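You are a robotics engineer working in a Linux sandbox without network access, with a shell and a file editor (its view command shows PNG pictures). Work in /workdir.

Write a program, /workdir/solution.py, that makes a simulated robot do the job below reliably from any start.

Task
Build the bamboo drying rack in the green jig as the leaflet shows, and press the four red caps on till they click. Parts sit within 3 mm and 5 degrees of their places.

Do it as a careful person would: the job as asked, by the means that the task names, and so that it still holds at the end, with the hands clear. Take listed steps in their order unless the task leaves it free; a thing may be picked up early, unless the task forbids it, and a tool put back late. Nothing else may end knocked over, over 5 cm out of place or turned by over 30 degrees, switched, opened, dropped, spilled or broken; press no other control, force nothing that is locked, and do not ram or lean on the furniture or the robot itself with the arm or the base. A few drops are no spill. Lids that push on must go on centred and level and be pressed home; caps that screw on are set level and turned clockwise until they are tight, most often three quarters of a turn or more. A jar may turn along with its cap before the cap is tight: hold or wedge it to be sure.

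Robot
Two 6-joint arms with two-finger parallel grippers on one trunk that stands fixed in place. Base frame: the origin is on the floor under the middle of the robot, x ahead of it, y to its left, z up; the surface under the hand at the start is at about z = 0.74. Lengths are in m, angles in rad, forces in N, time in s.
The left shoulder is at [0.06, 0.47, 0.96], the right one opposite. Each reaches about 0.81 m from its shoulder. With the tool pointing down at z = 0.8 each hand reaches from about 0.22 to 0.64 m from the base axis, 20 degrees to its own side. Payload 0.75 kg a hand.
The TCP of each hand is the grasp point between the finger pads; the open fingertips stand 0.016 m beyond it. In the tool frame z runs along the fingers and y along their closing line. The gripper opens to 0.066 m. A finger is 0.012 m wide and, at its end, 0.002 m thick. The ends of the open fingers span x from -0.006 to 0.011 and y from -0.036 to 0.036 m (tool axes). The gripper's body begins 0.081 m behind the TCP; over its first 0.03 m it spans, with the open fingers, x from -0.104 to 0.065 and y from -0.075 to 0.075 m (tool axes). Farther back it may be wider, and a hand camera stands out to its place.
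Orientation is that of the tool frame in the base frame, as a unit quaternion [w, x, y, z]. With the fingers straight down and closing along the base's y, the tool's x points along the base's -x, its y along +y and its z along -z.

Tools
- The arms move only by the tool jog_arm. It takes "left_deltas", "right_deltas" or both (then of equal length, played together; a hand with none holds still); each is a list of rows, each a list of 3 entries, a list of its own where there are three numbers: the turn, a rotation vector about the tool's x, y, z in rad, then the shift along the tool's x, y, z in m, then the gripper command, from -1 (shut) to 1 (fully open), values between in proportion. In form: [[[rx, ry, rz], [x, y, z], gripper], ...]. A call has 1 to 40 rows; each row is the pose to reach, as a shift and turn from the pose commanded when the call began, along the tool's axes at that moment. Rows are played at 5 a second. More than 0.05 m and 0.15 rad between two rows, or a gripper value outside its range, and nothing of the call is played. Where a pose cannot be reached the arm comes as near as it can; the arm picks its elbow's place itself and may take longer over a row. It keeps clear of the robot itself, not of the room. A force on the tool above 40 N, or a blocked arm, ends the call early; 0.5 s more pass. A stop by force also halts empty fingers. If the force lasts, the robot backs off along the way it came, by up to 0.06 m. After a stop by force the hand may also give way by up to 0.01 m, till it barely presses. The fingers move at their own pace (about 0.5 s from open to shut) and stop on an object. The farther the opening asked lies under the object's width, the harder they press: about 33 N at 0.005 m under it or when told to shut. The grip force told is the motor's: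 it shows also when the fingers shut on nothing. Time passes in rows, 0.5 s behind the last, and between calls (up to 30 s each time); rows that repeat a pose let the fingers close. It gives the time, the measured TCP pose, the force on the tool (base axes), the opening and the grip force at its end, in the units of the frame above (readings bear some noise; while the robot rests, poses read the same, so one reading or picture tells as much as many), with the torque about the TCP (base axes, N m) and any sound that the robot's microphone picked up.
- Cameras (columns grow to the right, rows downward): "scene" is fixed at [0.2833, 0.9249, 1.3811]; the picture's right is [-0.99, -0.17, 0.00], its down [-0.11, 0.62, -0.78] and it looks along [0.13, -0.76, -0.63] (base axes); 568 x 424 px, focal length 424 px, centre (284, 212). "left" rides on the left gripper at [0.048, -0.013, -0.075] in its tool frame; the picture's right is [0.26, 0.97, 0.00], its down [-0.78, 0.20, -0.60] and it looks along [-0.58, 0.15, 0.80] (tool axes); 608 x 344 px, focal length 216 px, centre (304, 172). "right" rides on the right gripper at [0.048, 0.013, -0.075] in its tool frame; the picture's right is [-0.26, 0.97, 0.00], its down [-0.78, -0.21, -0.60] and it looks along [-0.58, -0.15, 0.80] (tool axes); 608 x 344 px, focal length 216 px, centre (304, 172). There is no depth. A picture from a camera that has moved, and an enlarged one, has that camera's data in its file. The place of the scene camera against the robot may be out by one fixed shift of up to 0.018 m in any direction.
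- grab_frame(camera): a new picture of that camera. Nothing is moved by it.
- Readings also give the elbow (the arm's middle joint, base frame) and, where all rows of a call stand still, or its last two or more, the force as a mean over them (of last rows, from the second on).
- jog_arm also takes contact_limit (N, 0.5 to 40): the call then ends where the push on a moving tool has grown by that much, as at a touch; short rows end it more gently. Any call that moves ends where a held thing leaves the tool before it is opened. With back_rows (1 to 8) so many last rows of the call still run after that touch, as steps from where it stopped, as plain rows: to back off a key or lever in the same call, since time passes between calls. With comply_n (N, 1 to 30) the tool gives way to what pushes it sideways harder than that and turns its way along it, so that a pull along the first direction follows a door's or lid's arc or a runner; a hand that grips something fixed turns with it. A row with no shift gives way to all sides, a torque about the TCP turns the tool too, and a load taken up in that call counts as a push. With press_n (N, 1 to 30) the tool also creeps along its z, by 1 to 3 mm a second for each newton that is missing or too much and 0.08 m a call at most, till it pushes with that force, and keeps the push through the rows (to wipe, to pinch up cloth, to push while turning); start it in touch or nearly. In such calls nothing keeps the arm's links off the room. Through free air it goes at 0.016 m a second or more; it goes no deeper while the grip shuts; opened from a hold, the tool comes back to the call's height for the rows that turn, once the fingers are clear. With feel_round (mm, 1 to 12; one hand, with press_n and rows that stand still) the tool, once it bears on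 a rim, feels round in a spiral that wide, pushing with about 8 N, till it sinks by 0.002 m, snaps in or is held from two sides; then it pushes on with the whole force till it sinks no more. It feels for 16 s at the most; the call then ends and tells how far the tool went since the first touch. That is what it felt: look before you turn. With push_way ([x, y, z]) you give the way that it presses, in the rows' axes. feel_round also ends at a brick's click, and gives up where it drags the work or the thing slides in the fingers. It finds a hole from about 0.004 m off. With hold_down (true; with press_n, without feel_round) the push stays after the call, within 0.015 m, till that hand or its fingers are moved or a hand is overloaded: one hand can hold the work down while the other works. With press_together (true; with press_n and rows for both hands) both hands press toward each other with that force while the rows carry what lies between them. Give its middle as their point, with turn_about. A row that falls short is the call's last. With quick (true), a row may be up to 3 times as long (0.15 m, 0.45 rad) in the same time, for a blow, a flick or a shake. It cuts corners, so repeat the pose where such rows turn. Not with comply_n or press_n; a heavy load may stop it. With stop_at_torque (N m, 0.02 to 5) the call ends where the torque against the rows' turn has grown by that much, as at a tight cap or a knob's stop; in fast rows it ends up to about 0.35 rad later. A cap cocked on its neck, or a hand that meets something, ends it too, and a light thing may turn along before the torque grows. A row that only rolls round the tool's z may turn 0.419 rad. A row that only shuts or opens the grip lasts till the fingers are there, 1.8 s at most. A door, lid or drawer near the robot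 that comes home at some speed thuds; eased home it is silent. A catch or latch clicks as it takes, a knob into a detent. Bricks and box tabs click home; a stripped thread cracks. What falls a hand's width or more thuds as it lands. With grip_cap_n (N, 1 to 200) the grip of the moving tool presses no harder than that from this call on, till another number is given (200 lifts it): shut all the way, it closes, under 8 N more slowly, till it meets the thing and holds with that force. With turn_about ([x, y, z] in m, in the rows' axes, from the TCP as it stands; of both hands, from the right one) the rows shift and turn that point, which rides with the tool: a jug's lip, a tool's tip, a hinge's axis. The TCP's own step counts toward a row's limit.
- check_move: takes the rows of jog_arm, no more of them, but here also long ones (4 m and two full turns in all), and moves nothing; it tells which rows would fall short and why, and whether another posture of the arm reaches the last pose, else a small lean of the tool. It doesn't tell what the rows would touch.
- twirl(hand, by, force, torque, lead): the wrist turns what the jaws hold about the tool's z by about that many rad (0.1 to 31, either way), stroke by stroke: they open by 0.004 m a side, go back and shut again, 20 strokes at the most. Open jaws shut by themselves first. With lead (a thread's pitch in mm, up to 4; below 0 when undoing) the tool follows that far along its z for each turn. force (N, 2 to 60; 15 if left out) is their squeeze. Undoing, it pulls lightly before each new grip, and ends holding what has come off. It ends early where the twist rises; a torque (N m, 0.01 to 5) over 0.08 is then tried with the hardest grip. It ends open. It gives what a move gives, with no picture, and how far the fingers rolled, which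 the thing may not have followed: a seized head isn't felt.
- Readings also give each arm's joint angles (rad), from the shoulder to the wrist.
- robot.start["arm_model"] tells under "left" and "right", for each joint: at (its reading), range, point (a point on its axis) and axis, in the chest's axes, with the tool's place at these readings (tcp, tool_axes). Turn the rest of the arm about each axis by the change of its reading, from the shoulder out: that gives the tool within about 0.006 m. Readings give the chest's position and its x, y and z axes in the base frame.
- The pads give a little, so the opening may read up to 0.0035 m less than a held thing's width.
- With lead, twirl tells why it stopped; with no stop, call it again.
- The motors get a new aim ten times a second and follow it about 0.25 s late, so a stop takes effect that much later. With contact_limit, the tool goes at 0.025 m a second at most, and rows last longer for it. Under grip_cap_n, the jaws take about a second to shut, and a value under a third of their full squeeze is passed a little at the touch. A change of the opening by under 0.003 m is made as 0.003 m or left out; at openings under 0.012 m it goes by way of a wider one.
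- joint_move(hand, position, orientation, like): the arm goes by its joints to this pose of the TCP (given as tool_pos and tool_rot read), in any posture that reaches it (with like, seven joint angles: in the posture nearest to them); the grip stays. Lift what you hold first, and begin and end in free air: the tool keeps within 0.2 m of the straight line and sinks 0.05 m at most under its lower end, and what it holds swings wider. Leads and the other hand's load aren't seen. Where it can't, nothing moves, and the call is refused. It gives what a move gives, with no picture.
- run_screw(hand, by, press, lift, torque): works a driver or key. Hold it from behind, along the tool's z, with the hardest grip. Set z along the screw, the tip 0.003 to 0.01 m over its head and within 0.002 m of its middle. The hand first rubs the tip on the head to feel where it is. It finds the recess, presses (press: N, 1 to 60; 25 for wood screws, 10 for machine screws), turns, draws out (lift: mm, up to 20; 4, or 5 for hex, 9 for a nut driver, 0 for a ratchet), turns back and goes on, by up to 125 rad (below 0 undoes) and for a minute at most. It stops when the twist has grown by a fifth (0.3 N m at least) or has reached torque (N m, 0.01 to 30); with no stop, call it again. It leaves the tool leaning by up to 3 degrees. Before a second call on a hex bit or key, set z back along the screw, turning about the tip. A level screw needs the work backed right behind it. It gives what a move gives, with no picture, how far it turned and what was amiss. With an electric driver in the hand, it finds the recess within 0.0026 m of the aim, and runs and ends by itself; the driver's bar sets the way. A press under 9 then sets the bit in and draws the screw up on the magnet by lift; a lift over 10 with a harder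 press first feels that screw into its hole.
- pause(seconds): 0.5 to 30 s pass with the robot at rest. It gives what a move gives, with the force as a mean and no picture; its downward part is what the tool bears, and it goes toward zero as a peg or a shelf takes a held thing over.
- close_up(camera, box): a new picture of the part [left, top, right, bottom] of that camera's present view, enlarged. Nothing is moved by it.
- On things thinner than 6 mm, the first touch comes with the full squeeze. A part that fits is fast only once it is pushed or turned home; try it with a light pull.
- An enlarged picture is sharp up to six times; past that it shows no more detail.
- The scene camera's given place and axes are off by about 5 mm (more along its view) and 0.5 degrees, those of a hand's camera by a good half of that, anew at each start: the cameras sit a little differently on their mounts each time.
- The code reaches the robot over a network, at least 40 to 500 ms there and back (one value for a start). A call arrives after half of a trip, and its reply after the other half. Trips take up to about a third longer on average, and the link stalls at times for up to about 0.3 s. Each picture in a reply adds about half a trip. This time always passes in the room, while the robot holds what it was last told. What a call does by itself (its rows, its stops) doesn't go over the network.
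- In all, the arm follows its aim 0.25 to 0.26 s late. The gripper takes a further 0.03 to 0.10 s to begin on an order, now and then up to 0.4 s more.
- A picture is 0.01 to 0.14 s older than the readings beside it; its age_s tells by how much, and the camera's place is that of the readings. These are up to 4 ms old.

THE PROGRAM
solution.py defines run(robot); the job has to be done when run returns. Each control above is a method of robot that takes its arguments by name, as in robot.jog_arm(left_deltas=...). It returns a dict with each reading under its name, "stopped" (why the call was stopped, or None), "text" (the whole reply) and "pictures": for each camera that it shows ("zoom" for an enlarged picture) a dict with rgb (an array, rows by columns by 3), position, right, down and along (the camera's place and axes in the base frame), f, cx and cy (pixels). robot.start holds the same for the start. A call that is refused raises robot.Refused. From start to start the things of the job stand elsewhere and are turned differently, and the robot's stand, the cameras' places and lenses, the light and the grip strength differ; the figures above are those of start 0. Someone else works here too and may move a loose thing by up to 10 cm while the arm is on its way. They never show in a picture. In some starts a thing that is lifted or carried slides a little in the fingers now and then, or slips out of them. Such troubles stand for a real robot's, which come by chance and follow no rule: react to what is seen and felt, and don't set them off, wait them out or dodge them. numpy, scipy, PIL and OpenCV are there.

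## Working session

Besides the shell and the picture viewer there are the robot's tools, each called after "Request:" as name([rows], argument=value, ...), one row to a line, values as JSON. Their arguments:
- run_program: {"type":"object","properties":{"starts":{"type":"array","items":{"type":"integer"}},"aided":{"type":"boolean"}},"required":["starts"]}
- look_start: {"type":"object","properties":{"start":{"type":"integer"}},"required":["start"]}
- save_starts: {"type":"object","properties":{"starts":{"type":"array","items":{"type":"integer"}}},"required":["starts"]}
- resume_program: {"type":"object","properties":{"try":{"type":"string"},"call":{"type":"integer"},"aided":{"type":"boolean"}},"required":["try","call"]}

Start 0 reads:
t: 0.0
left_tool_pos: [0.3222, 0.1455, 1.0494]
left_tool_rot: [-0.005, 0.001, 1.0, 0.006]
left_wrist_force: [-0.4, 1.3, -1.3]
left_wrist_torque: [-0.03, -0.02, -0.01]
left_finger_gap: 0.066
left_grasp_force: 0.0
left_joint angles: [0.892, 0.209, 0.0, 1.335, 0.0, 1.614, 0.888]
left_elbow: [0.1361, 0.3758, 1.2411]
right_tool_pos: [0.3791, -0.1724, 0.9909]
right_tool_rot: [-0.006, -0.002, 1.0, -0.005]
right_wrist_force: [0.0, -0.7, -0.6]
right_wrist_torque: [0.02, -0.01, -0.02]
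right_finger_gap: 0.066
right_grasp_force: 0.0
right_joint angles: [0.75, 0.288, 0.0, 1.417, 0.002, 1.454, 0.745]
right_elbow: [0.1638, -0.373, 1.2309]
chest position: [-0.0001, 0.0001, 0.9601]
chest axes: [[1.0, 0.0, 0.0], [0.0, 1.0, 0.0], [0.0, 0.0, 1.0]]
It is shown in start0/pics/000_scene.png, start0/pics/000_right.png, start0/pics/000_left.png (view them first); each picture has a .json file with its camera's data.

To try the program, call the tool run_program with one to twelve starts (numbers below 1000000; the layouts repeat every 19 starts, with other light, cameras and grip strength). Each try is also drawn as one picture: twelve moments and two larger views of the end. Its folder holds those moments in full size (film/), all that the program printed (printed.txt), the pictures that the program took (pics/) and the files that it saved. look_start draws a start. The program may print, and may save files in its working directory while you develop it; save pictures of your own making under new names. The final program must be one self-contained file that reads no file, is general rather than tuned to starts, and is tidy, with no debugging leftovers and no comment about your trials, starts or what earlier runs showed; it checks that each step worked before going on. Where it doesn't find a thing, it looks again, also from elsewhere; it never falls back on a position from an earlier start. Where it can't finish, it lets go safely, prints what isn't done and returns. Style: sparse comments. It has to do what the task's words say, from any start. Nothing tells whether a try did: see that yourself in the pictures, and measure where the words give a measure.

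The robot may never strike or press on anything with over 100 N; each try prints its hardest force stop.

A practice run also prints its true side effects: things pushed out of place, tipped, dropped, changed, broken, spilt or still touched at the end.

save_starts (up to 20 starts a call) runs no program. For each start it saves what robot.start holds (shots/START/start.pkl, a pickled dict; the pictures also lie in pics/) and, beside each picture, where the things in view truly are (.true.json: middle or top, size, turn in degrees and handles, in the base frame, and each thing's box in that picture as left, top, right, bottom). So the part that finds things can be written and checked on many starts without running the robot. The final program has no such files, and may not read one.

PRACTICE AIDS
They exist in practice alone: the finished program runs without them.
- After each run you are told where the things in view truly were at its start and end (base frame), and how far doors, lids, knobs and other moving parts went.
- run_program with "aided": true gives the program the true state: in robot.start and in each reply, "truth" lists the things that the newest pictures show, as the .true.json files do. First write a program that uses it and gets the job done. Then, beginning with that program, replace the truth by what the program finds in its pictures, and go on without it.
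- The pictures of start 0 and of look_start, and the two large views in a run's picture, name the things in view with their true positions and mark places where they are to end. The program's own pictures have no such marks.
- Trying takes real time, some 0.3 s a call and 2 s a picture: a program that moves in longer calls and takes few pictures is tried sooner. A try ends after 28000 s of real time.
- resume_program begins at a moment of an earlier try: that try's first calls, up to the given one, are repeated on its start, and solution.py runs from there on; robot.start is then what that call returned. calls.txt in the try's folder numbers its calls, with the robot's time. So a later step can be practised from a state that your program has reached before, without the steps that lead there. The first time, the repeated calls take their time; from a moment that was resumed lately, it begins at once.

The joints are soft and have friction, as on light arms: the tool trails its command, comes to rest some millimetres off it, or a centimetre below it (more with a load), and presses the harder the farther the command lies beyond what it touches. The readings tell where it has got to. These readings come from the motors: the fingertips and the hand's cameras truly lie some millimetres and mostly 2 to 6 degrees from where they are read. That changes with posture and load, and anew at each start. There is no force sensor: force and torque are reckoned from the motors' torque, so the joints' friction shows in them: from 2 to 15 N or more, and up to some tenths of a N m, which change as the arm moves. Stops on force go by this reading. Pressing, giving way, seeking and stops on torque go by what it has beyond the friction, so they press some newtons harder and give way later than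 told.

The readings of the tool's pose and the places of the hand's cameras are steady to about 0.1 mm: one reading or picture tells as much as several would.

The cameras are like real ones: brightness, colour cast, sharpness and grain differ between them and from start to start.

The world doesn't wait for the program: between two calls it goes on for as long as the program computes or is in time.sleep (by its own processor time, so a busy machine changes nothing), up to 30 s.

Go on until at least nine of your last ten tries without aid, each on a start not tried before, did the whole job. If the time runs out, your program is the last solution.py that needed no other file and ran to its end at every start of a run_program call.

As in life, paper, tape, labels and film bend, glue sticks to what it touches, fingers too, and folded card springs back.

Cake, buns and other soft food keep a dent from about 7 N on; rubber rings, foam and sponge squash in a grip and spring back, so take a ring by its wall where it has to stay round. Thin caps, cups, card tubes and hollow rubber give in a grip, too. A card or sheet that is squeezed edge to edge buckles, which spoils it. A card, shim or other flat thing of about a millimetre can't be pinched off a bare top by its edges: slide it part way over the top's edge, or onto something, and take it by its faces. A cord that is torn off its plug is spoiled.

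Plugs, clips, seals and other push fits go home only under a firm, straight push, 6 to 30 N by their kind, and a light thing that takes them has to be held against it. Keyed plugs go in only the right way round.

```bash
cd /workdir; ls -laR . | head -50; cat start0/pics/*.json; nproc; free -g; python -V
```

```text
.:
total 16
drwxr-xr-x  4 agent agent 4096 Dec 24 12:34 .
drwxr-xr-x 22 root  root  4096 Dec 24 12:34 ..
drwxr-xr-x  2 agent agent 4096 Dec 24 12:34 pics
drwxr-xr-x  3 agent agent 4096 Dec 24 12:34 start0

./pics:
total 8
drwxr-xr-x 2 agent agent 4096 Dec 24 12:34 .
drwxr-xr-x 4 agent agent 4096 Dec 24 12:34 ..

./start0:
total 12
drwxr-xr-x 3 agent agent 4096 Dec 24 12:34 .
drwxr-xr-x 4 agent agent 4096 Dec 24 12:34 ..
drwxr-xr-x 2 agent agent 4096 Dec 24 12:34 pics

./start0/pics:
total 1040
drwxr-xr-x 2 agent agent   4096 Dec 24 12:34 .
drwxr-xr-x 3 agent agent   4096 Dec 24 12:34 ..
-rw-r--r-- 1 agent agent    196 Jan  1  1970 000_left.json
-rw-r--r-- 1 agent agent 295600 Jan  1  1970 000_left.png
-rw-r--r-- 1 agent agent    197 Jan  1  1970 000_right.json
-rw-r--r-- 1 agent agent 354691 Jan  1  1970 000_right.png
-rw-r--r-- 1 agent agent    199 Jan  1  1970 000_scene.json
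-rw-r--r-- 1 agent agent 387672 Jan  1  1970 000_scene.png
{"position": [0.2755, 0.1315, 1.1242], "right": [-0.2532, 0.9674, 0.014], "down": [0.7811, 0.1958, 0.5929], "along": [0.5708, 0.161, -0.8052], "f": 216.3, "cx": 304.0, "cy": 172.0, "age_s": 0.029}{"position": [0.33, -0.1591, 1.0655], "right": [0.2526, 0.9674, -0.0136], "down": [0.7825, -0.196, 0.5909], "along": [0.569, -0.1598, -0.8066], "f": 216.3, "cx": 304.0, "cy": 172.0, "age_s": 0.038}{"position": [0.2833, 0.9249, 1.3811], "right": [-0.9858, -0.1681, 0.0], "down": [-0.1061, 0.6219, -0.7759], "along": [0.1304, -0.7648, -0.6309], "f": 424.5, "cx": 284.0, "cy": 212.0, "age_s": 0.048}2
               total        used        free      shared  buff/cache   available
Mem:               3           0           3           0           0           3
Swap:              0           0           0
Python 3.13.15
```

View /workdir/start0/pics/000_scene.png

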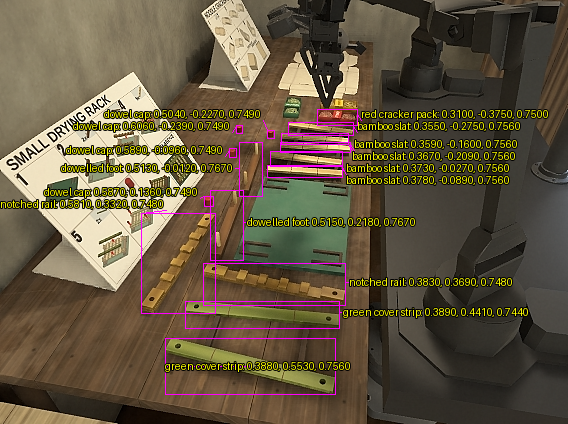

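View /workdir/start0/pics/000_right.png

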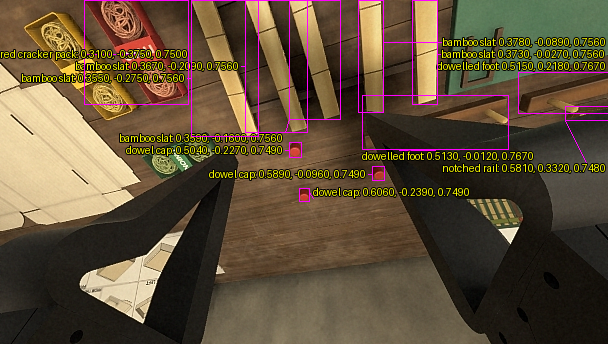

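View /workdir/start0/pics/000_left.png

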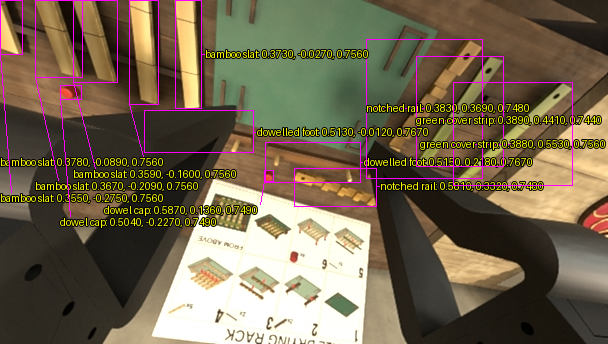

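Request:
save_starts(starts=[0,1,2,3,4,5,6,7,8,9,10,11,12,13,14,15,16,17,18])

```text
shots/0: start.pkl, pics/000_scene.true.json, pics/000_right.true.json, pics/000_left.true.json
shots/1: start.pkl, pics/000_scene.true.json, pics/000_right.true.json, pics/000_left.true.json
shots/2: start.pkl, pics/000_scene.true.json, pics/000_right.true.json, pics/000_left.true.json
shots/3: start.pkl, pics/000_scene.true.json, pics/000_right.true.json, pics/000_left.true.json
shots/4: start.pkl, pics/000_scene.true.json, pics/000_right.true.json, pics/000_left.true.json
shots/5: start.pkl, pics/000_scene.true.json, pics/000_right.true.json, pics/000_left.true.json
shots/6: start.pkl, pics/000_scene.true.json, pics/000_right.true.json, pics/000_left.true.json
shots/7: start.pkl, pics/000_scene.true.json, pics/000_right.true.json, pics/000_left.true.json
shots/8: start.pkl, pics/000_scene.true.json, pics/000_right.true.json, pics/000_left.true.json
shots/9: start.pkl, pics/000_scene.true.json, pics/000_right.true.json, pics/000_left.true.json
shots/10: start.pkl, pics/000_scene.true.json, pics/000_right.true.json, pics/000_left.true.json
shots/11: start.pkl, pics/000_scene.true.json, pics/000_right.true.json, pics/000_left.true.json
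shots/12: start.pkl, pics/000_scene.true.json, pics/000_right.true.json, pics/000_left.true.json
shots/13: start.pkl, pics/000_scene.true.json, pics/000_right.true.json, pics/000_left.true.json
shots/14: start.pkl, pics/000_scene.true.json, pics/000_right.true.json, pics/000_left.true.json
shots/15: start.pkl, pics/000_scene.true.json, pics/000_right.true.json, pics/000_left.true.json
shots/16: start.pkl, pics/000_scene.true.json, pics/000_right.true.json, pics/000_left.true.json
shots/17: start.pkl, pics/000_scene.true.json, pics/000_right.true.json, pics/000_left.true.json
shots/18: start.pkl, pics/000_scene.true.json, pics/000_right.true.json, pics/000_left.true.json
```

```bash
cd /workdir; ls shots/0 shots/0/pics; cat shots/0/pics/000_scene.true.json; python -c "
import pickle
d=pickle.load(open('shots/0/start.pkl','rb'))
for k,v in d.items():
    if k!='pictures': print(k,v)
for k,v in d['pictures'].items(): print(k,{a:(b if a!='rgb' else b.shape) for a,b in v.items()})
"; pip list 2>/dev/null
```

```text
shots/0:
pics
start.pkl

shots/0/pics:
000_left.json
000_left.png
000_left.true.json
000_right.json
000_right.png
000_right.true.json
000_scene.json
000_scene.png
000_scene.true.json
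{"time_s": 0.0, "things": [{"name": "dowelled foot", "centre": [0.515, 0.218, 0.767], "size": [0.024, 0.2, 0.054], "yaw": 1.0, "tilt": 0, "foot_top_z": [0.74, 0.794], "box": [210, 190, 243, 260]}, {"name": "notched rail", "centre": [0.383, 0.369, 0.748], "size": [0.28, 0.024, 0.016], "yaw": -5.0, "tilt": 0, "foot_top_z": [0.74, 0.756], "box": [203, 263, 345, 305]}, {"name": "green cover strip", "centre": [0.389, 0.441, 0.744], "size": [0.28, 0.024, 0.008], "yaw": 4.0, "tilt": 0, "foot_top_z": [0.74, 0.748], "box": [185, 301, 339, 328]}, {"name": "dowelled foot", "centre": [0.513, -0.012, 0.767], "size": [0.024, 0.2, 0.054], "yaw": 2.0, "tilt": 0, "foot_top_z": [0.74, 0.794], "box": [239, 142, 262, 196]}, {"name": "notched rail", "centre": [0.581, 0.332, 0.748], "size": [0.28, 0.024, 0.016], "yaw": -97.0, "tilt": 0, "foot_top_z": [0.74, 0.756], "box": [141, 213, 215, 313]}, {"name": "green cover strip", "centre": [0.388, 0.553, 0.756], "size": [0.28, 0.024, 0.008], "yaw": -5.0, "tilt": 0, "foot_top_z": [0.752, 0.76], "box": [165, 338, 335, 394]}, {"name": "bamboo slat", "centre": [0.373, -0.027, 0.756], "size": [0.2, 0.024, 0.008], "yaw": 3.0, "tilt": 0, "foot_top_z": [0.752, 0.76], "box": [267, 165, 342, 177]}, {"name": "bamboo slat", "centre": [0.378, -0.089, 0.756], "size": [0.2, 0.024, 0.008], "yaw": -2.0, "tilt": 0, "foot_top_z": [0.752, 0.76], "box": [270, 151, 342, 166]}, {"name": "bamboo slat", "centre": [0.359, -0.16, 0.756], "size": [0.2, 0.024, 0.008], "yaw": 3.0, "tilt": 0, "foot_top_z": [0.752, 0.76], "box": [280, 142, 350, 152]}, {"name": "bamboo slat", "centre": [0.367, -0.209, 0.756], "size": [0.2, 0.024, 0.008], "yaw": 1.0, "tilt": 0, "foot_top_z": [0.752, 0.76], "box": [281, 133, 348, 144]}, {"name": "bamboo slat", "centre": [0.355, -0.275, 0.756], "size":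 [0.2, 0.024, 0.008], "yaw": -5.0, "tilt": 0, "foot_top_z": [0.752, 0.76], "box": [288, 122, 353, 135]}, {"name": "dowel cap", "centre": [0.587, 0.136, 0.749], "size": [0.019, 0.019, 0.018], "yaw": 10.0, "tilt": 0, "foot_top_z": [0.74, 0.758], "box": [204, 196, 213, 206]}, {"name": "dowel cap", "centre": [0.504, -0.227, 0.749], "size": [0.019, 0.019, 0.018], "yaw": -56.0, "tilt": 0, "foot_top_z": [0.74, 0.758], "box": [267, 130, 274, 138]}, {"name": "dowel cap", "centre": [0.589, -0.096, 0.749], "size": [0.019, 0.019, 0.018], "yaw": -69.0, "tilt": 0, "foot_top_z": [0.74, 0.758], "box": [229, 148, 236, 157]}, {"name": "dowel cap", "centre": [0.606, -0.239, 0.749], "size": [0.019, 0.019, 0.018], "yaw": -107.0, "tilt": 0, "foot_top_z": [0.74, 0.758], "box": [236, 125, 242, 133]}, {"name": "red cracker pack", "centre": [0.31, -0.375, 0.75], "size": [0.125, 0.052, 0.02], "yaw": -2.0, "tilt": 0, "foot_top_z": [0.74, 0.76], "box": [317, 109, 357, 125]}]}stopped None
text t: 0.0
left_tool_pos: [0.3222, 0.1455, 1.0494]
left_tool_rot: [-0.005, 0.001, 1.0, 0.006]
left_wrist_force: [-0.4, 1.3, -1.3]
left_wrist_torque: [-0.03, -0.02, -0.01]
left_finger_gap: 0.066
left_grasp_force: 0.0
left_joint angles: [0.892, 0.209, 0.0, 1.335, 0.0, 1.614, 0.888]
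left_elbow: [0.1361, 0.3758, 1.2411]
right_tool_pos: [0.3791, -0.1724, 0.9909]
right_tool_rot: [-0.006, -0.002, 1.0, -0.005]
right_wrist_force: [0.0, -0.7, -0.6]
right_wrist_torque: [0.02, -0.01, -0.02]
right_finger_gap: 0.066
right_grasp_force: 0.0
right_joint angles: [0.75, 0.288, 0.0, 1.417, 0.002, 1.454, 0.745]
right_elbow: [0.1638, -0.373, 1.2309]
chest position: [-0.0001, 0.0001, 0.9601]
chest axes: [[1.0, 0.0, 0.0], [0.0, 1.0, 0.0], [0.0, 0.0, 1.0]]
t 0.0
left_tool_pos [0.3222, 0.1455, 1.0494]
left_tool_rot [-0.005, 0.001, 1.0, 0.006]
left_wrist_force [-0.4, 1.3, -1.3]
left_wrist_torque [-0.03, -0.02, -0.01]
left_finger_gap 0.066
left_grasp_force 0.0
left_joint angles [0.892, 0.209, 0.0, 1.335, 0.0, 1.614, 0.888]
left_elbow [0.1361, 0.3758, 1.2411]
right_tool_pos [0.3791, -0.1724, 0.9909]
right_tool_rot [-0.006, -0.002, 1.0, -0.005]
right_wrist_force [0.0, -0.7, -0.6]
right_wrist_torque [0.02, -0.01, -0.02]
right_finger_gap 0.066
right_grasp_force 0.0
right_joint angles [0.75, 0.288, 0.0, 1.417, 0.002, 1.454, 0.745]
right_elbow [0.1638, -0.373, 1.2309]
chest position [-0.0001, 0.0001, 0.9601]
chest axes [[1.0, 0.0, 0.0], [0.0, 1.0, 0.0], [0.0, 0.0, 1.0]]
arm_model {'left': {'at': [0.89099, 0.20909, 0.0, 1.33588, 0.00017, 1.61356, 0.88802], 'range': [[-3.05433, 3.05433], [-1.81514, 1.22173], [0.0, 0.0], [0.03491, 3.10669], [-3.05433, 3.05433], [-1.8326, 2.19911], [-3.05433, 3.05433]], 'point': [[0.06, 0.47, -0.048], [0.06, 0.47, 0.0], [0.06, 0.47, 0.0], [0.1358, 0.3763, 0.2811], [0.2614, 0.2208, 0.2863], [0.3243, 0.143, 0.2889], [0.3231, 0.1444, 0.1841]], 'axis': [[0.0, 0.0, -1.0], [0.7777, 0.6286, 0.0], [0.0, 0.0, 0.0], [0.7777, 0.6286, 0.0], [-0.6284, 0.7775, -0.0259], [0.7778, 0.6286, -0.0003], [0.0108, -0.013, 0.9999]], 'slides': [False, False, False, False, False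, False, False], 'tcp': [0.3222, 0.1456, 0.0892], 'tool_axes': [[-0.9999, 0.0023, 0.01], [0.0024, 0.9999, 0.0129], [-0.01, 0.013, -0.9999]]}, 'right': {'at': [0.75014, 0.28815, 0.0, 1.41651, 0.00122, 1.45386, 0.7456], 'range': [[-3.05433, 3.05433], [-1.81514, 1.22173], [0.0, 0.0], [0.03491, 3.10669], [-3.05433, 3.05433], [-1.8326, 2.19911], [-3.05433, 3.05433]], 'point': [[0.06, -0.47, -0.0481], [0.06, -0.47, 0.0], [0.06, -0.47, 0.0], [0.1641, -0.3729, 0.2707], [0.3091, -0.2378, 0.244], [0.3816, -0.1702, 0.2306], [0.3803, -0.1714, 0.1259]], 'axis': [[0.0, 0.0, 1.0], [-0.6818, 0.7315, 0.0], [0.0, 0.0, 0.0], [-0.6818, 0.7315, 0.0], [0.725, 0.6757, -0.1335], [-0.6817, 0.7317, 0.0011], [-0.0132, -0.0107, -0.9999]], 'slides': [False, False, False, False, False, False, False], 'tcp': [0.3791, -0.1724, 0.0309], 'tool_axes': [[-0.9999, -0.0036, 0.0124], [-0.0038, 0.9999, -0.0107], [-0.0124, -0.0107, -0.9999]]}}
scene {'position': array([0.2833, 0.9249, 1.3811]), 'right': array([-0.9858, -0.1681,  0.    ]), 'down': array([-0.1061,  0.6219, -0.7759]), 'along': array([ 0.1304, -0.7648, -0.6309]), 'f': 424.5, 'cx': 284.0, 'cy': 212.0, 'age_s': 0.048, 'rgb': (424, 568, 3)}
right {'position': array([ 0.33  , -0.1591,  1.0655]), 'right': array([ 0.2526,  0.9674, -0.0136]), 'down': array([ 0.7825, -0.196 ,  0.5909]), 'along': array([ 0.569 , -0.1598, -0.8066]), 'f': 216.3, 'cx': 304.0, 'cy': 172.0, 'age_s': 0.038, 'rgb': (344, 608, 3)}
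left {'position': array([0.2755, 0.1315, 1.1242]), 'right': array([-0.2532,  0.9674,  0.014 ]), 'down': array([0.7811, 0.1958, 0.5929]), 'along': array([ 0.5708,  0.161 , -0.8052]), 'f': 216.3, 'cx': 304.0, 'cy': 172.0, 'age_s': 0.029, 'rgb': (344, 608, 3)}
```

```bash
cd /workdir; cat > solution.py <<'E'
import numpy as np
from PIL import Image
def run(robot):
    for i,b in enumerate([[0,60,210,300],[0,70,110,190],[80,70,200,190],[20,160,130,290],[90,130,210,260],[230,160,360,290],[130,200,350,400],[200,110,370,200]]):
        r=robot.close_up(camera='scene',box=b)
        print(r['text'])
    for b in ([150,180,390,344],[200,0,440,160],[170,190,280,270],[270,200,380,280],[160,250,270,330],[270,260,380,340]):
        r=robot.close_up(camera='left',box=b)
        print({k:(v if k!='rgb' else v.shape) for k,v in r['pictures']['zoom'].items()})
E
python - <<'E'
from PIL import Image
ims=[Image.open(f'/workdir/shots/{i}/pics/000_scene.png') for i in range(19)]
W,H=ims[0].size
for k in range(0,19,6):
    o=Image.new('RGB',(W*3,H*2))
    for j,im in enumerate(ims[k:k+6]): o.paste(im,((j%3)*W,(j//3)*H))
    o.save(f'/workdir/pics/m{k}.png')
E
```

```text
(no output)
```

Request:
run_program(starts=[0])

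```text
start 0: the program ran to its end; ended at 2 s after 14 calls; force stops 0; side effects: none; picture: runs/002_start0/film.png
truly, at the start (base frame, m): dowelled foot middle [0.515, 0.218, 0.767], turned 1.0 degrees; notched rail middle [0.383, 0.369, 0.748], turned -5.0 degrees; green cover strip middle [0.389, 0.441, 0.744], turned 4.0 degrees; dowelled foot middle [0.513, -0.012, 0.767], turned 2.0 degrees; notched rail middle [0.581, 0.332, 0.748], turned -97.0 degrees; green cover strip middle [0.388, 0.553, 0.756], turned -5.0 degrees; bamboo slat middle [0.373, -0.027, 0.756], turned 3.0 degrees; bamboo slat middle [0.378, -0.089, 0.756], turned -2.0 degrees; bamboo slat middle [0.359, -0.16, 0.756], turned 3.0 degrees; bamboo slat middle [0.367, -0.209, 0.756], turned 1.0 degrees; bamboo slat middle [0.355, -0.275, 0.756], turned -5.0 degrees; dowel cap middle [0.587, 0.136, 0.749], turned 10.0 degrees; dowel cap middle [0.504, -0.227, 0.749], turned -56.0 degrees; dowel cap middle [0.589, -0.096, 0.749], turned -69.0 degrees; dowel cap middle [0.606, -0.239, 0.749], turned -107.0 degrees; red cracker pack middle [0.31, -0.375, 0.75], turned -2.0 degrees
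truly, at the end (base frame, m): dowelled foot middle [0.515, 0.218, 0.767], turned 1.0 degrees; notched rail middle [0.383, 0.369, 0.748], turned -5.0 degrees; green cover strip middle [0.389, 0.441, 0.744], turned 4.0 degrees; dowelled foot middle [0.513, -0.012, 0.767], turned 2.0 degrees; notched rail middle [0.581, 0.332, 0.748], turned -97.0 degrees; green cover strip middle [0.388, 0.553, 0.756], turned -5.0 degrees; bamboo slat middle [0.373, -0.027, 0.756], turned 3.0 degrees; bamboo slat middle [0.378, -0.089, 0.756], turned -2.0 degrees; bamboo slat middle [0.359, -0.16, 0.756], turned 3.0 degrees; bamboo slat middle [0.367, -0.209, 0.756], turned 1.0 degrees; bamboo slat middle [0.355, -0.275, 0.756], turned -5.0 degrees; dowel cap middle [0.587, 0.136, 0.749], turned 10.0 degrees; dowel cap middle [0.504, -0.227, 0.749], turned -56.0 degrees; dowel cap middle [0.589, -0.096, 0.749], turned -69.0 degrees; dowel cap middle [0.606, -0.239, 0.749], turned -107.0 degrees; red cracker pack middle [0.31, -0.375, 0.75], turned -2.0 degrees
1.77 times; it has an f, cx and cy of its own
3.53 times; it has an f, cx and cy of its own
3.53 times; it has an f, cx and cy of its own
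3.26 times; it has an f, cx and cy of its own
3.26 times; it has an f, cx and cy of its own
3.26 times; it has an f, cx and cy of its own
2.12 times; it has an f, cx and cy of its own
3.34 times; it has an f, cx and cy of its own
{'position': array([0.2755, 0.1315, 1.1241]), 'right': array([-0.2532,  0.9674,  0.0142]), 'down': array([0.7812, 0.1957, 0.5928]), 'along': array([ 0.5707,  0.1611, -0.8052]), 'f': 453.7, 'cx': 375.3, 'cy': -16.8, 'age_s': 0.032, 'rgb': (344, 608, 3)}
{'position': array([0.2755, 0.1315, 1.1241]), 'right': array([-0.2532,  0.9674,  0.0142]), 'down': array([0.7812, 0.1957, 0.5928]), 'along': array([ 0.5707,  0.1612, -0.8053]), 'f': 465.0, 'cx': 269.6, 'cy': 369.8, 'age_s': 0.048, 'rgb': (344, 608, 3)}
{'position': array([0.2755, 0.1315, 1.1241]), 'right': array([-0.2532,  0.9674,  0.0142]), 'down': array([0.7812, 0.1957, 0.5928]), 'along': array([ 0.5706,  0.1612, -0.8053]), 'f': 930.1, 'cx': 643.7, 'cy': -77.4, 'age_s': 0.021, 'rgb': (344, 608, 3)}
{'position': array([0.2754, 0.1315, 1.1241]), 'right': array([-0.2532,  0.9674,  0.0142]), 'down': array([0.7812, 0.1957, 0.5927]), 'along': array([ 0.5706,  0.1612, -0.8053]), 'f': 930.1, 'cx': 213.7, 'cy': -120.4, 'age_s': 0.027, 'rgb': (344, 608, 3)}
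{'position': array([0.2754, 0.1315, 1.1241]), 'right': array([-0.2532,  0.9674,  0.0142]), 'down': array([0.7812, 0.1957, 0.5927]), 'along': array([ 0.5706,  0.1612, -0.8053]), 'f': 930.1, 'cx': 686.7, 'cy': -335.4, 'age_s': 0.033, 'rgb': (344, 608, 3)}
{'position': array([0.2754, 0.1315, 1.1241]), 'right': array([-0.2532,  0.9674,  0.0142]), 'down': array([0.7812, 0.1957, 0.5927]), 'along': array([ 0.5706,  0.1612, -0.8053]), 'f': 930.1, 'cx': 213.7, 'cy': -378.4, 'age_s': 0.049, 'rgb': (344, 608, 3)}
```

View /workdir/pics/m0.png

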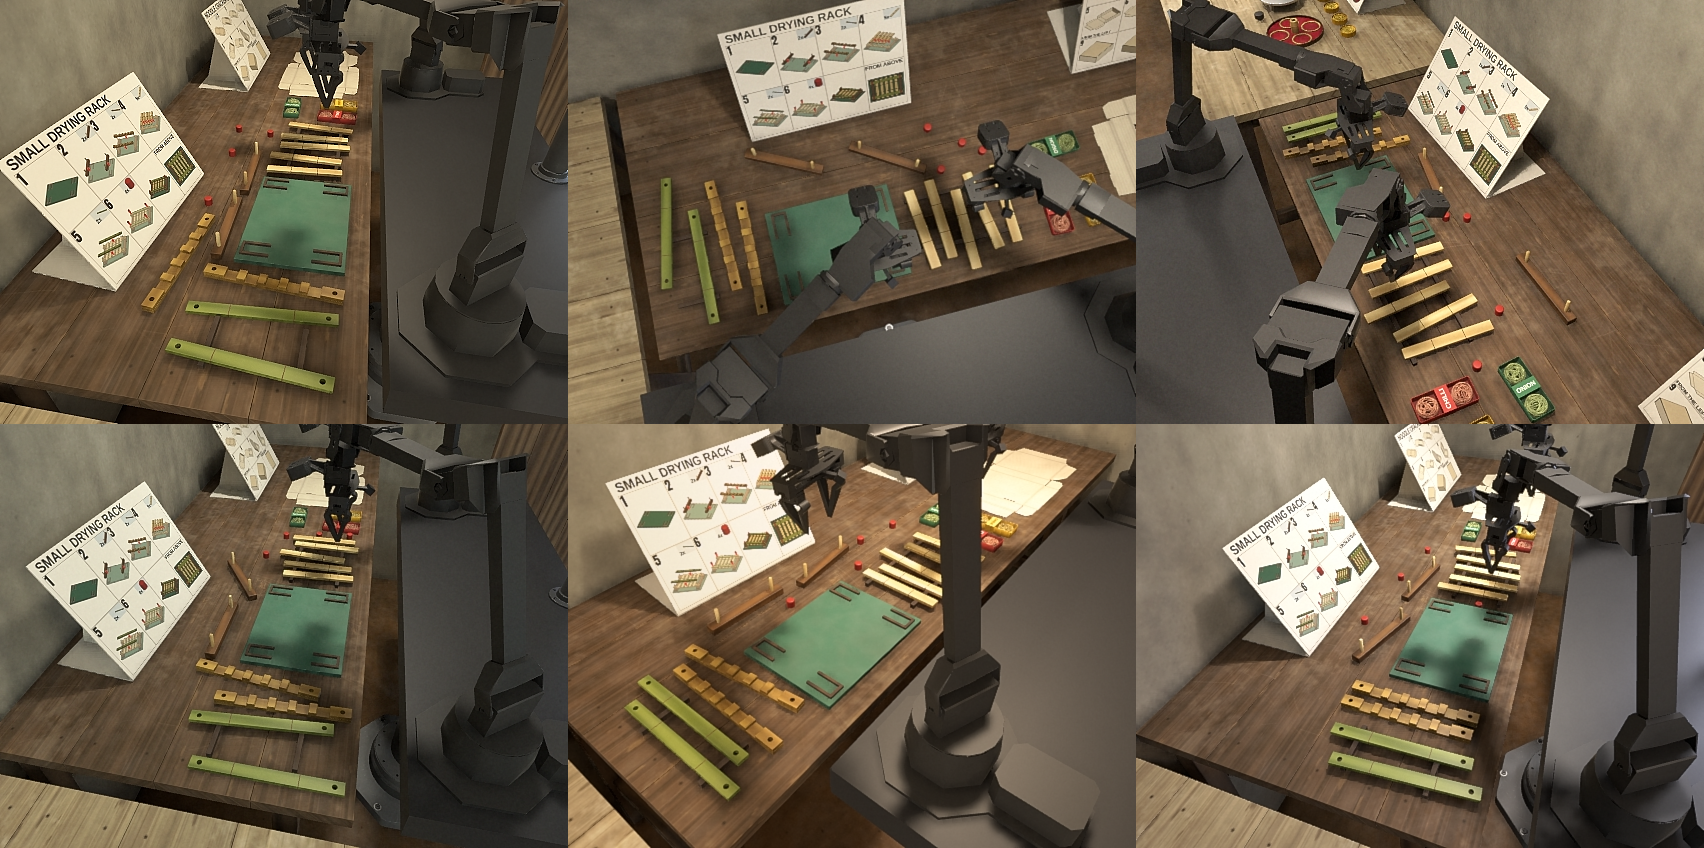

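View /workdir/pics/m6.png

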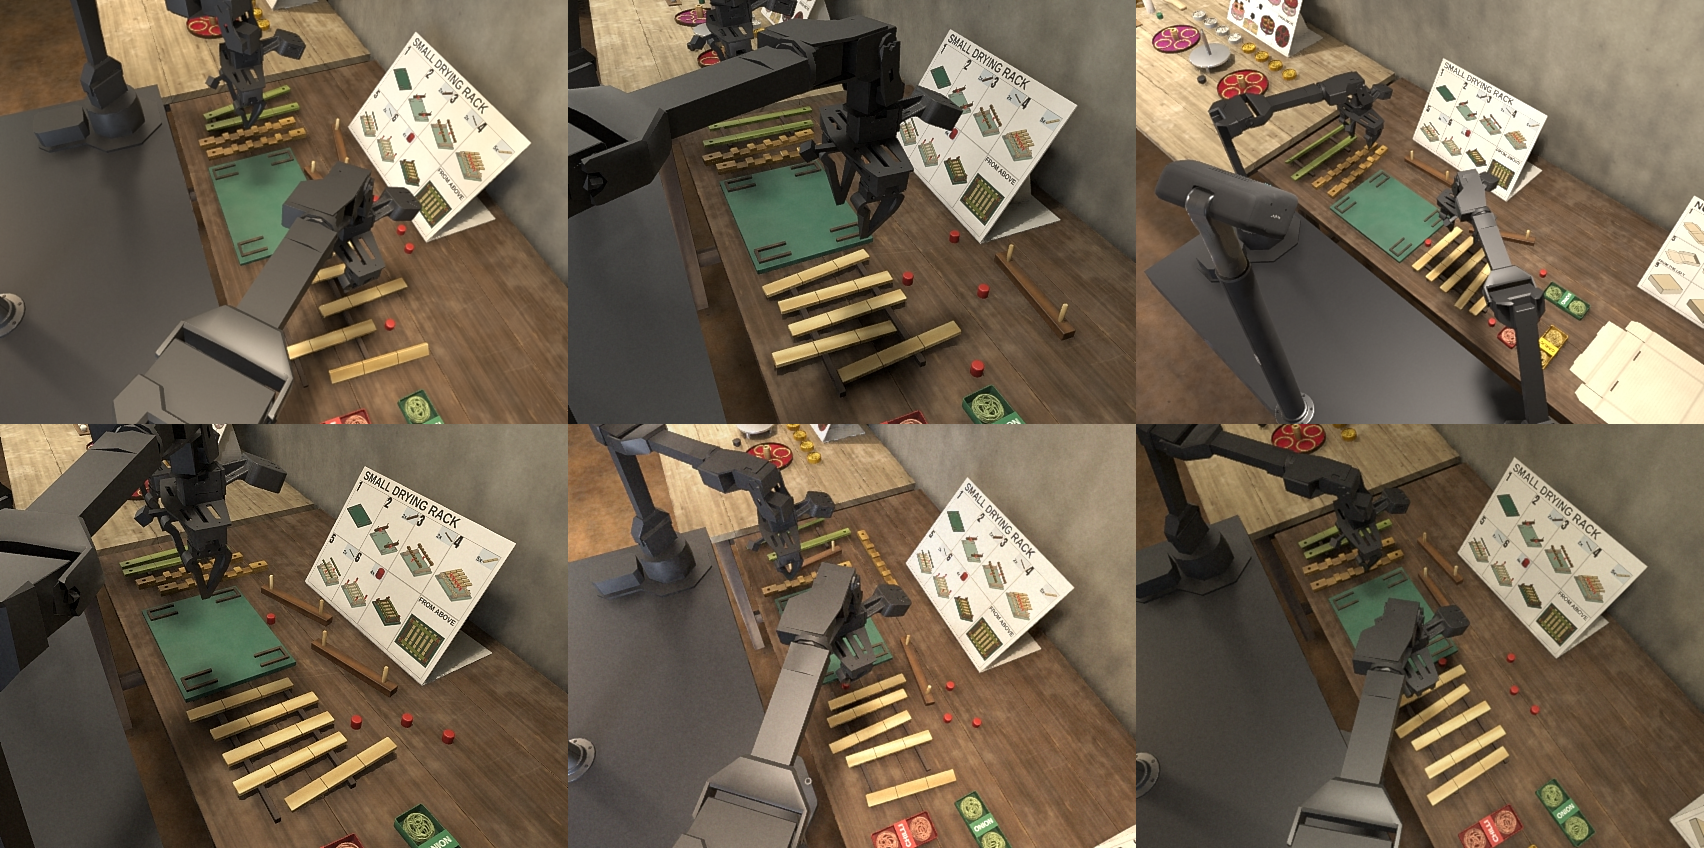

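View /workdir/pics/m12.png

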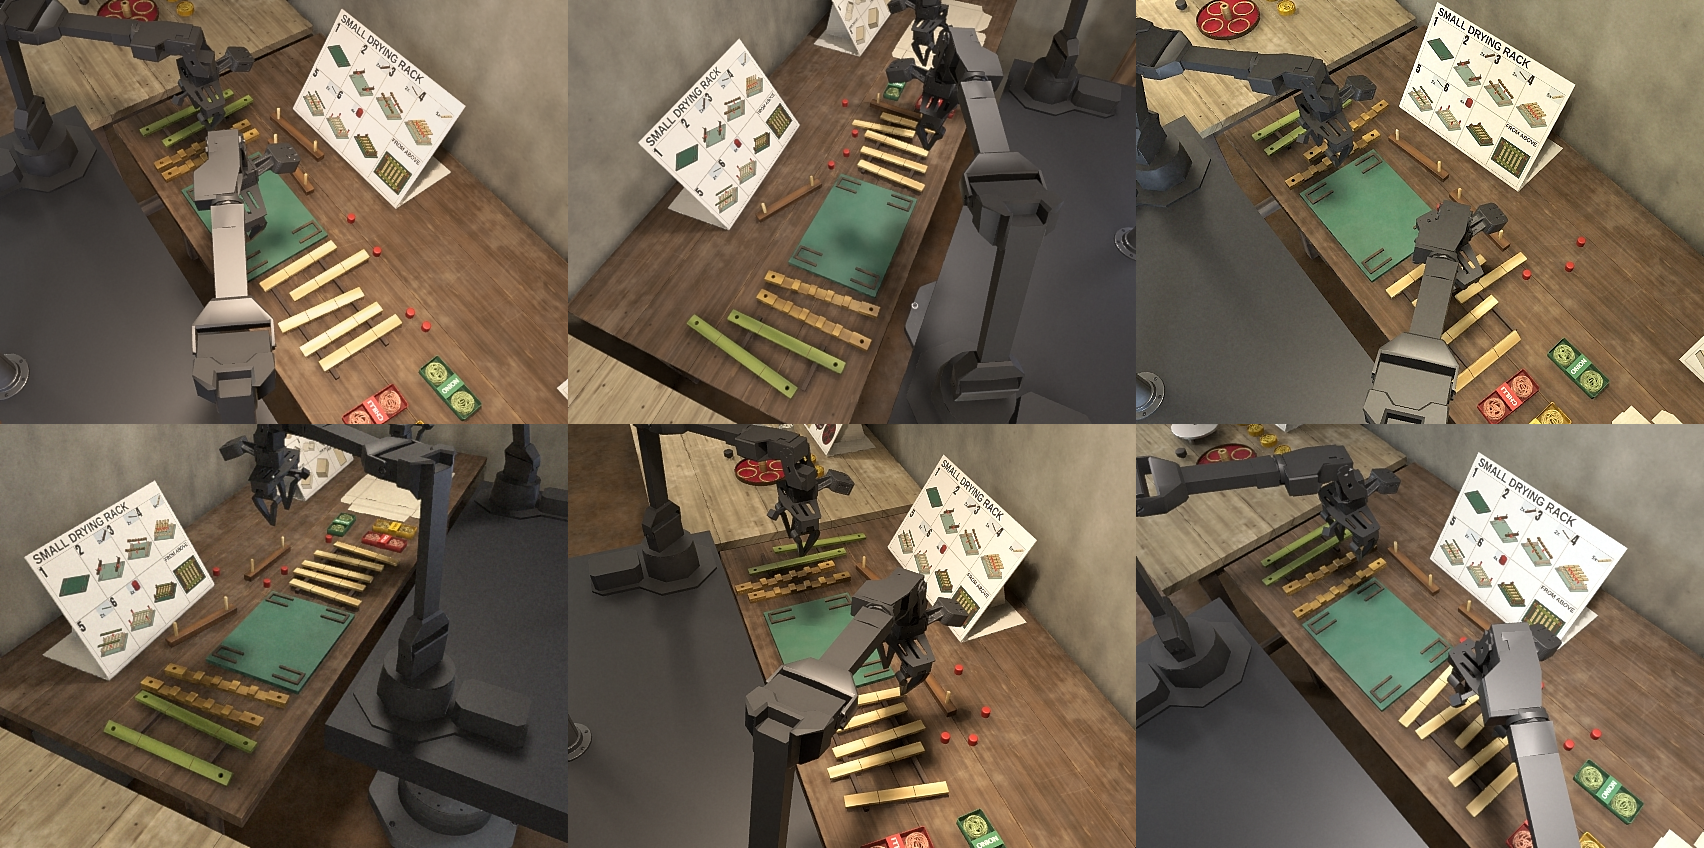

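```bash
cd /workdir; ls runs/*; ls runs/002_start0/pics; cat runs/002_start0/calls.txt; python - <<'E'
from PIL import Image
import glob
fs=sorted(glob.glob('/workdir/runs/002_start0/pics/*zoom*.png'))
print(fs)
ims=[Image.open(f) for f in fs]
o=Image.new('RGB',(568*3,424*2))
for j,im in enumerate([ims[i] for i in (1,2,3,4,5,6)]): o.paste(im,((j%3)*568,(j//3)*424))
o.save('/workdir/pics/z.png')
E
```

```text
calls.txt
film
film.png
pics
printed.txt
solution.py
000_left.json
000_left.png
000_right.json
000_right.png
000_scene.json
000_scene.png
001_zoom.json
001_zoom.png
002_zoom.json
002_zoom.png
003_zoom.json
003_zoom.png
004_zoom.json
004_zoom.png
005_zoom.json
005_zoom.png
006_zoom.json
006_zoom.png
007_zoom.json
007_zoom.png
008_zoom.json
008_zoom.png
009_zoom.json
009_zoom.png
010_zoom.json
010_zoom.png
011_zoom.json
011_zoom.png
012_zoom.json
012_zoom.png
013_zoom.json
013_zoom.png
014_zoom.json
014_zoom.png
1 0.1 s close_up
2 0.2 s close_up
3 0.4 s close_up
4 0.5 s close_up
5 0.7 s close_up
6 0.8 s close_up
7 0.9 s close_up
8 1.1 s close_up
9 1.2 s close_up
10 1.4 s close_up
11 1.5 s close_up
12 1.7 s close_up
13 1.8 s close_up
14 2.0 s close_up
['/workdir/runs/002_start0/pics/001_zoom.png', '/workdir/runs/002_start0/pics/002_zoom.png', '/workdir/runs/002_start0/pics/003_zoom.png', '/workdir/runs/002_start0/pics/004_zoom.png', '/workdir/runs/002_start0/pics/005_zoom.png', '/workdir/runs/002_start0/pics/006_zoom.png', '/workdir/runs/002_start0/pics/007_zoom.png', '/workdir/runs/002_start0/pics/008_zoom.png', '/workdir/runs/002_start0/pics/009_zoom.png', '/workdir/runs/002_start0/pics/010_zoom.png', '/workdir/runs/002_start0/pics/011_zoom.png', '/workdir/runs/002_start0/pics/012_zoom.png', '/workdir/runs/002_start0/pics/013_zoom.png', '/workdir/runs/002_start0/pics/014_zoom.png']
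```

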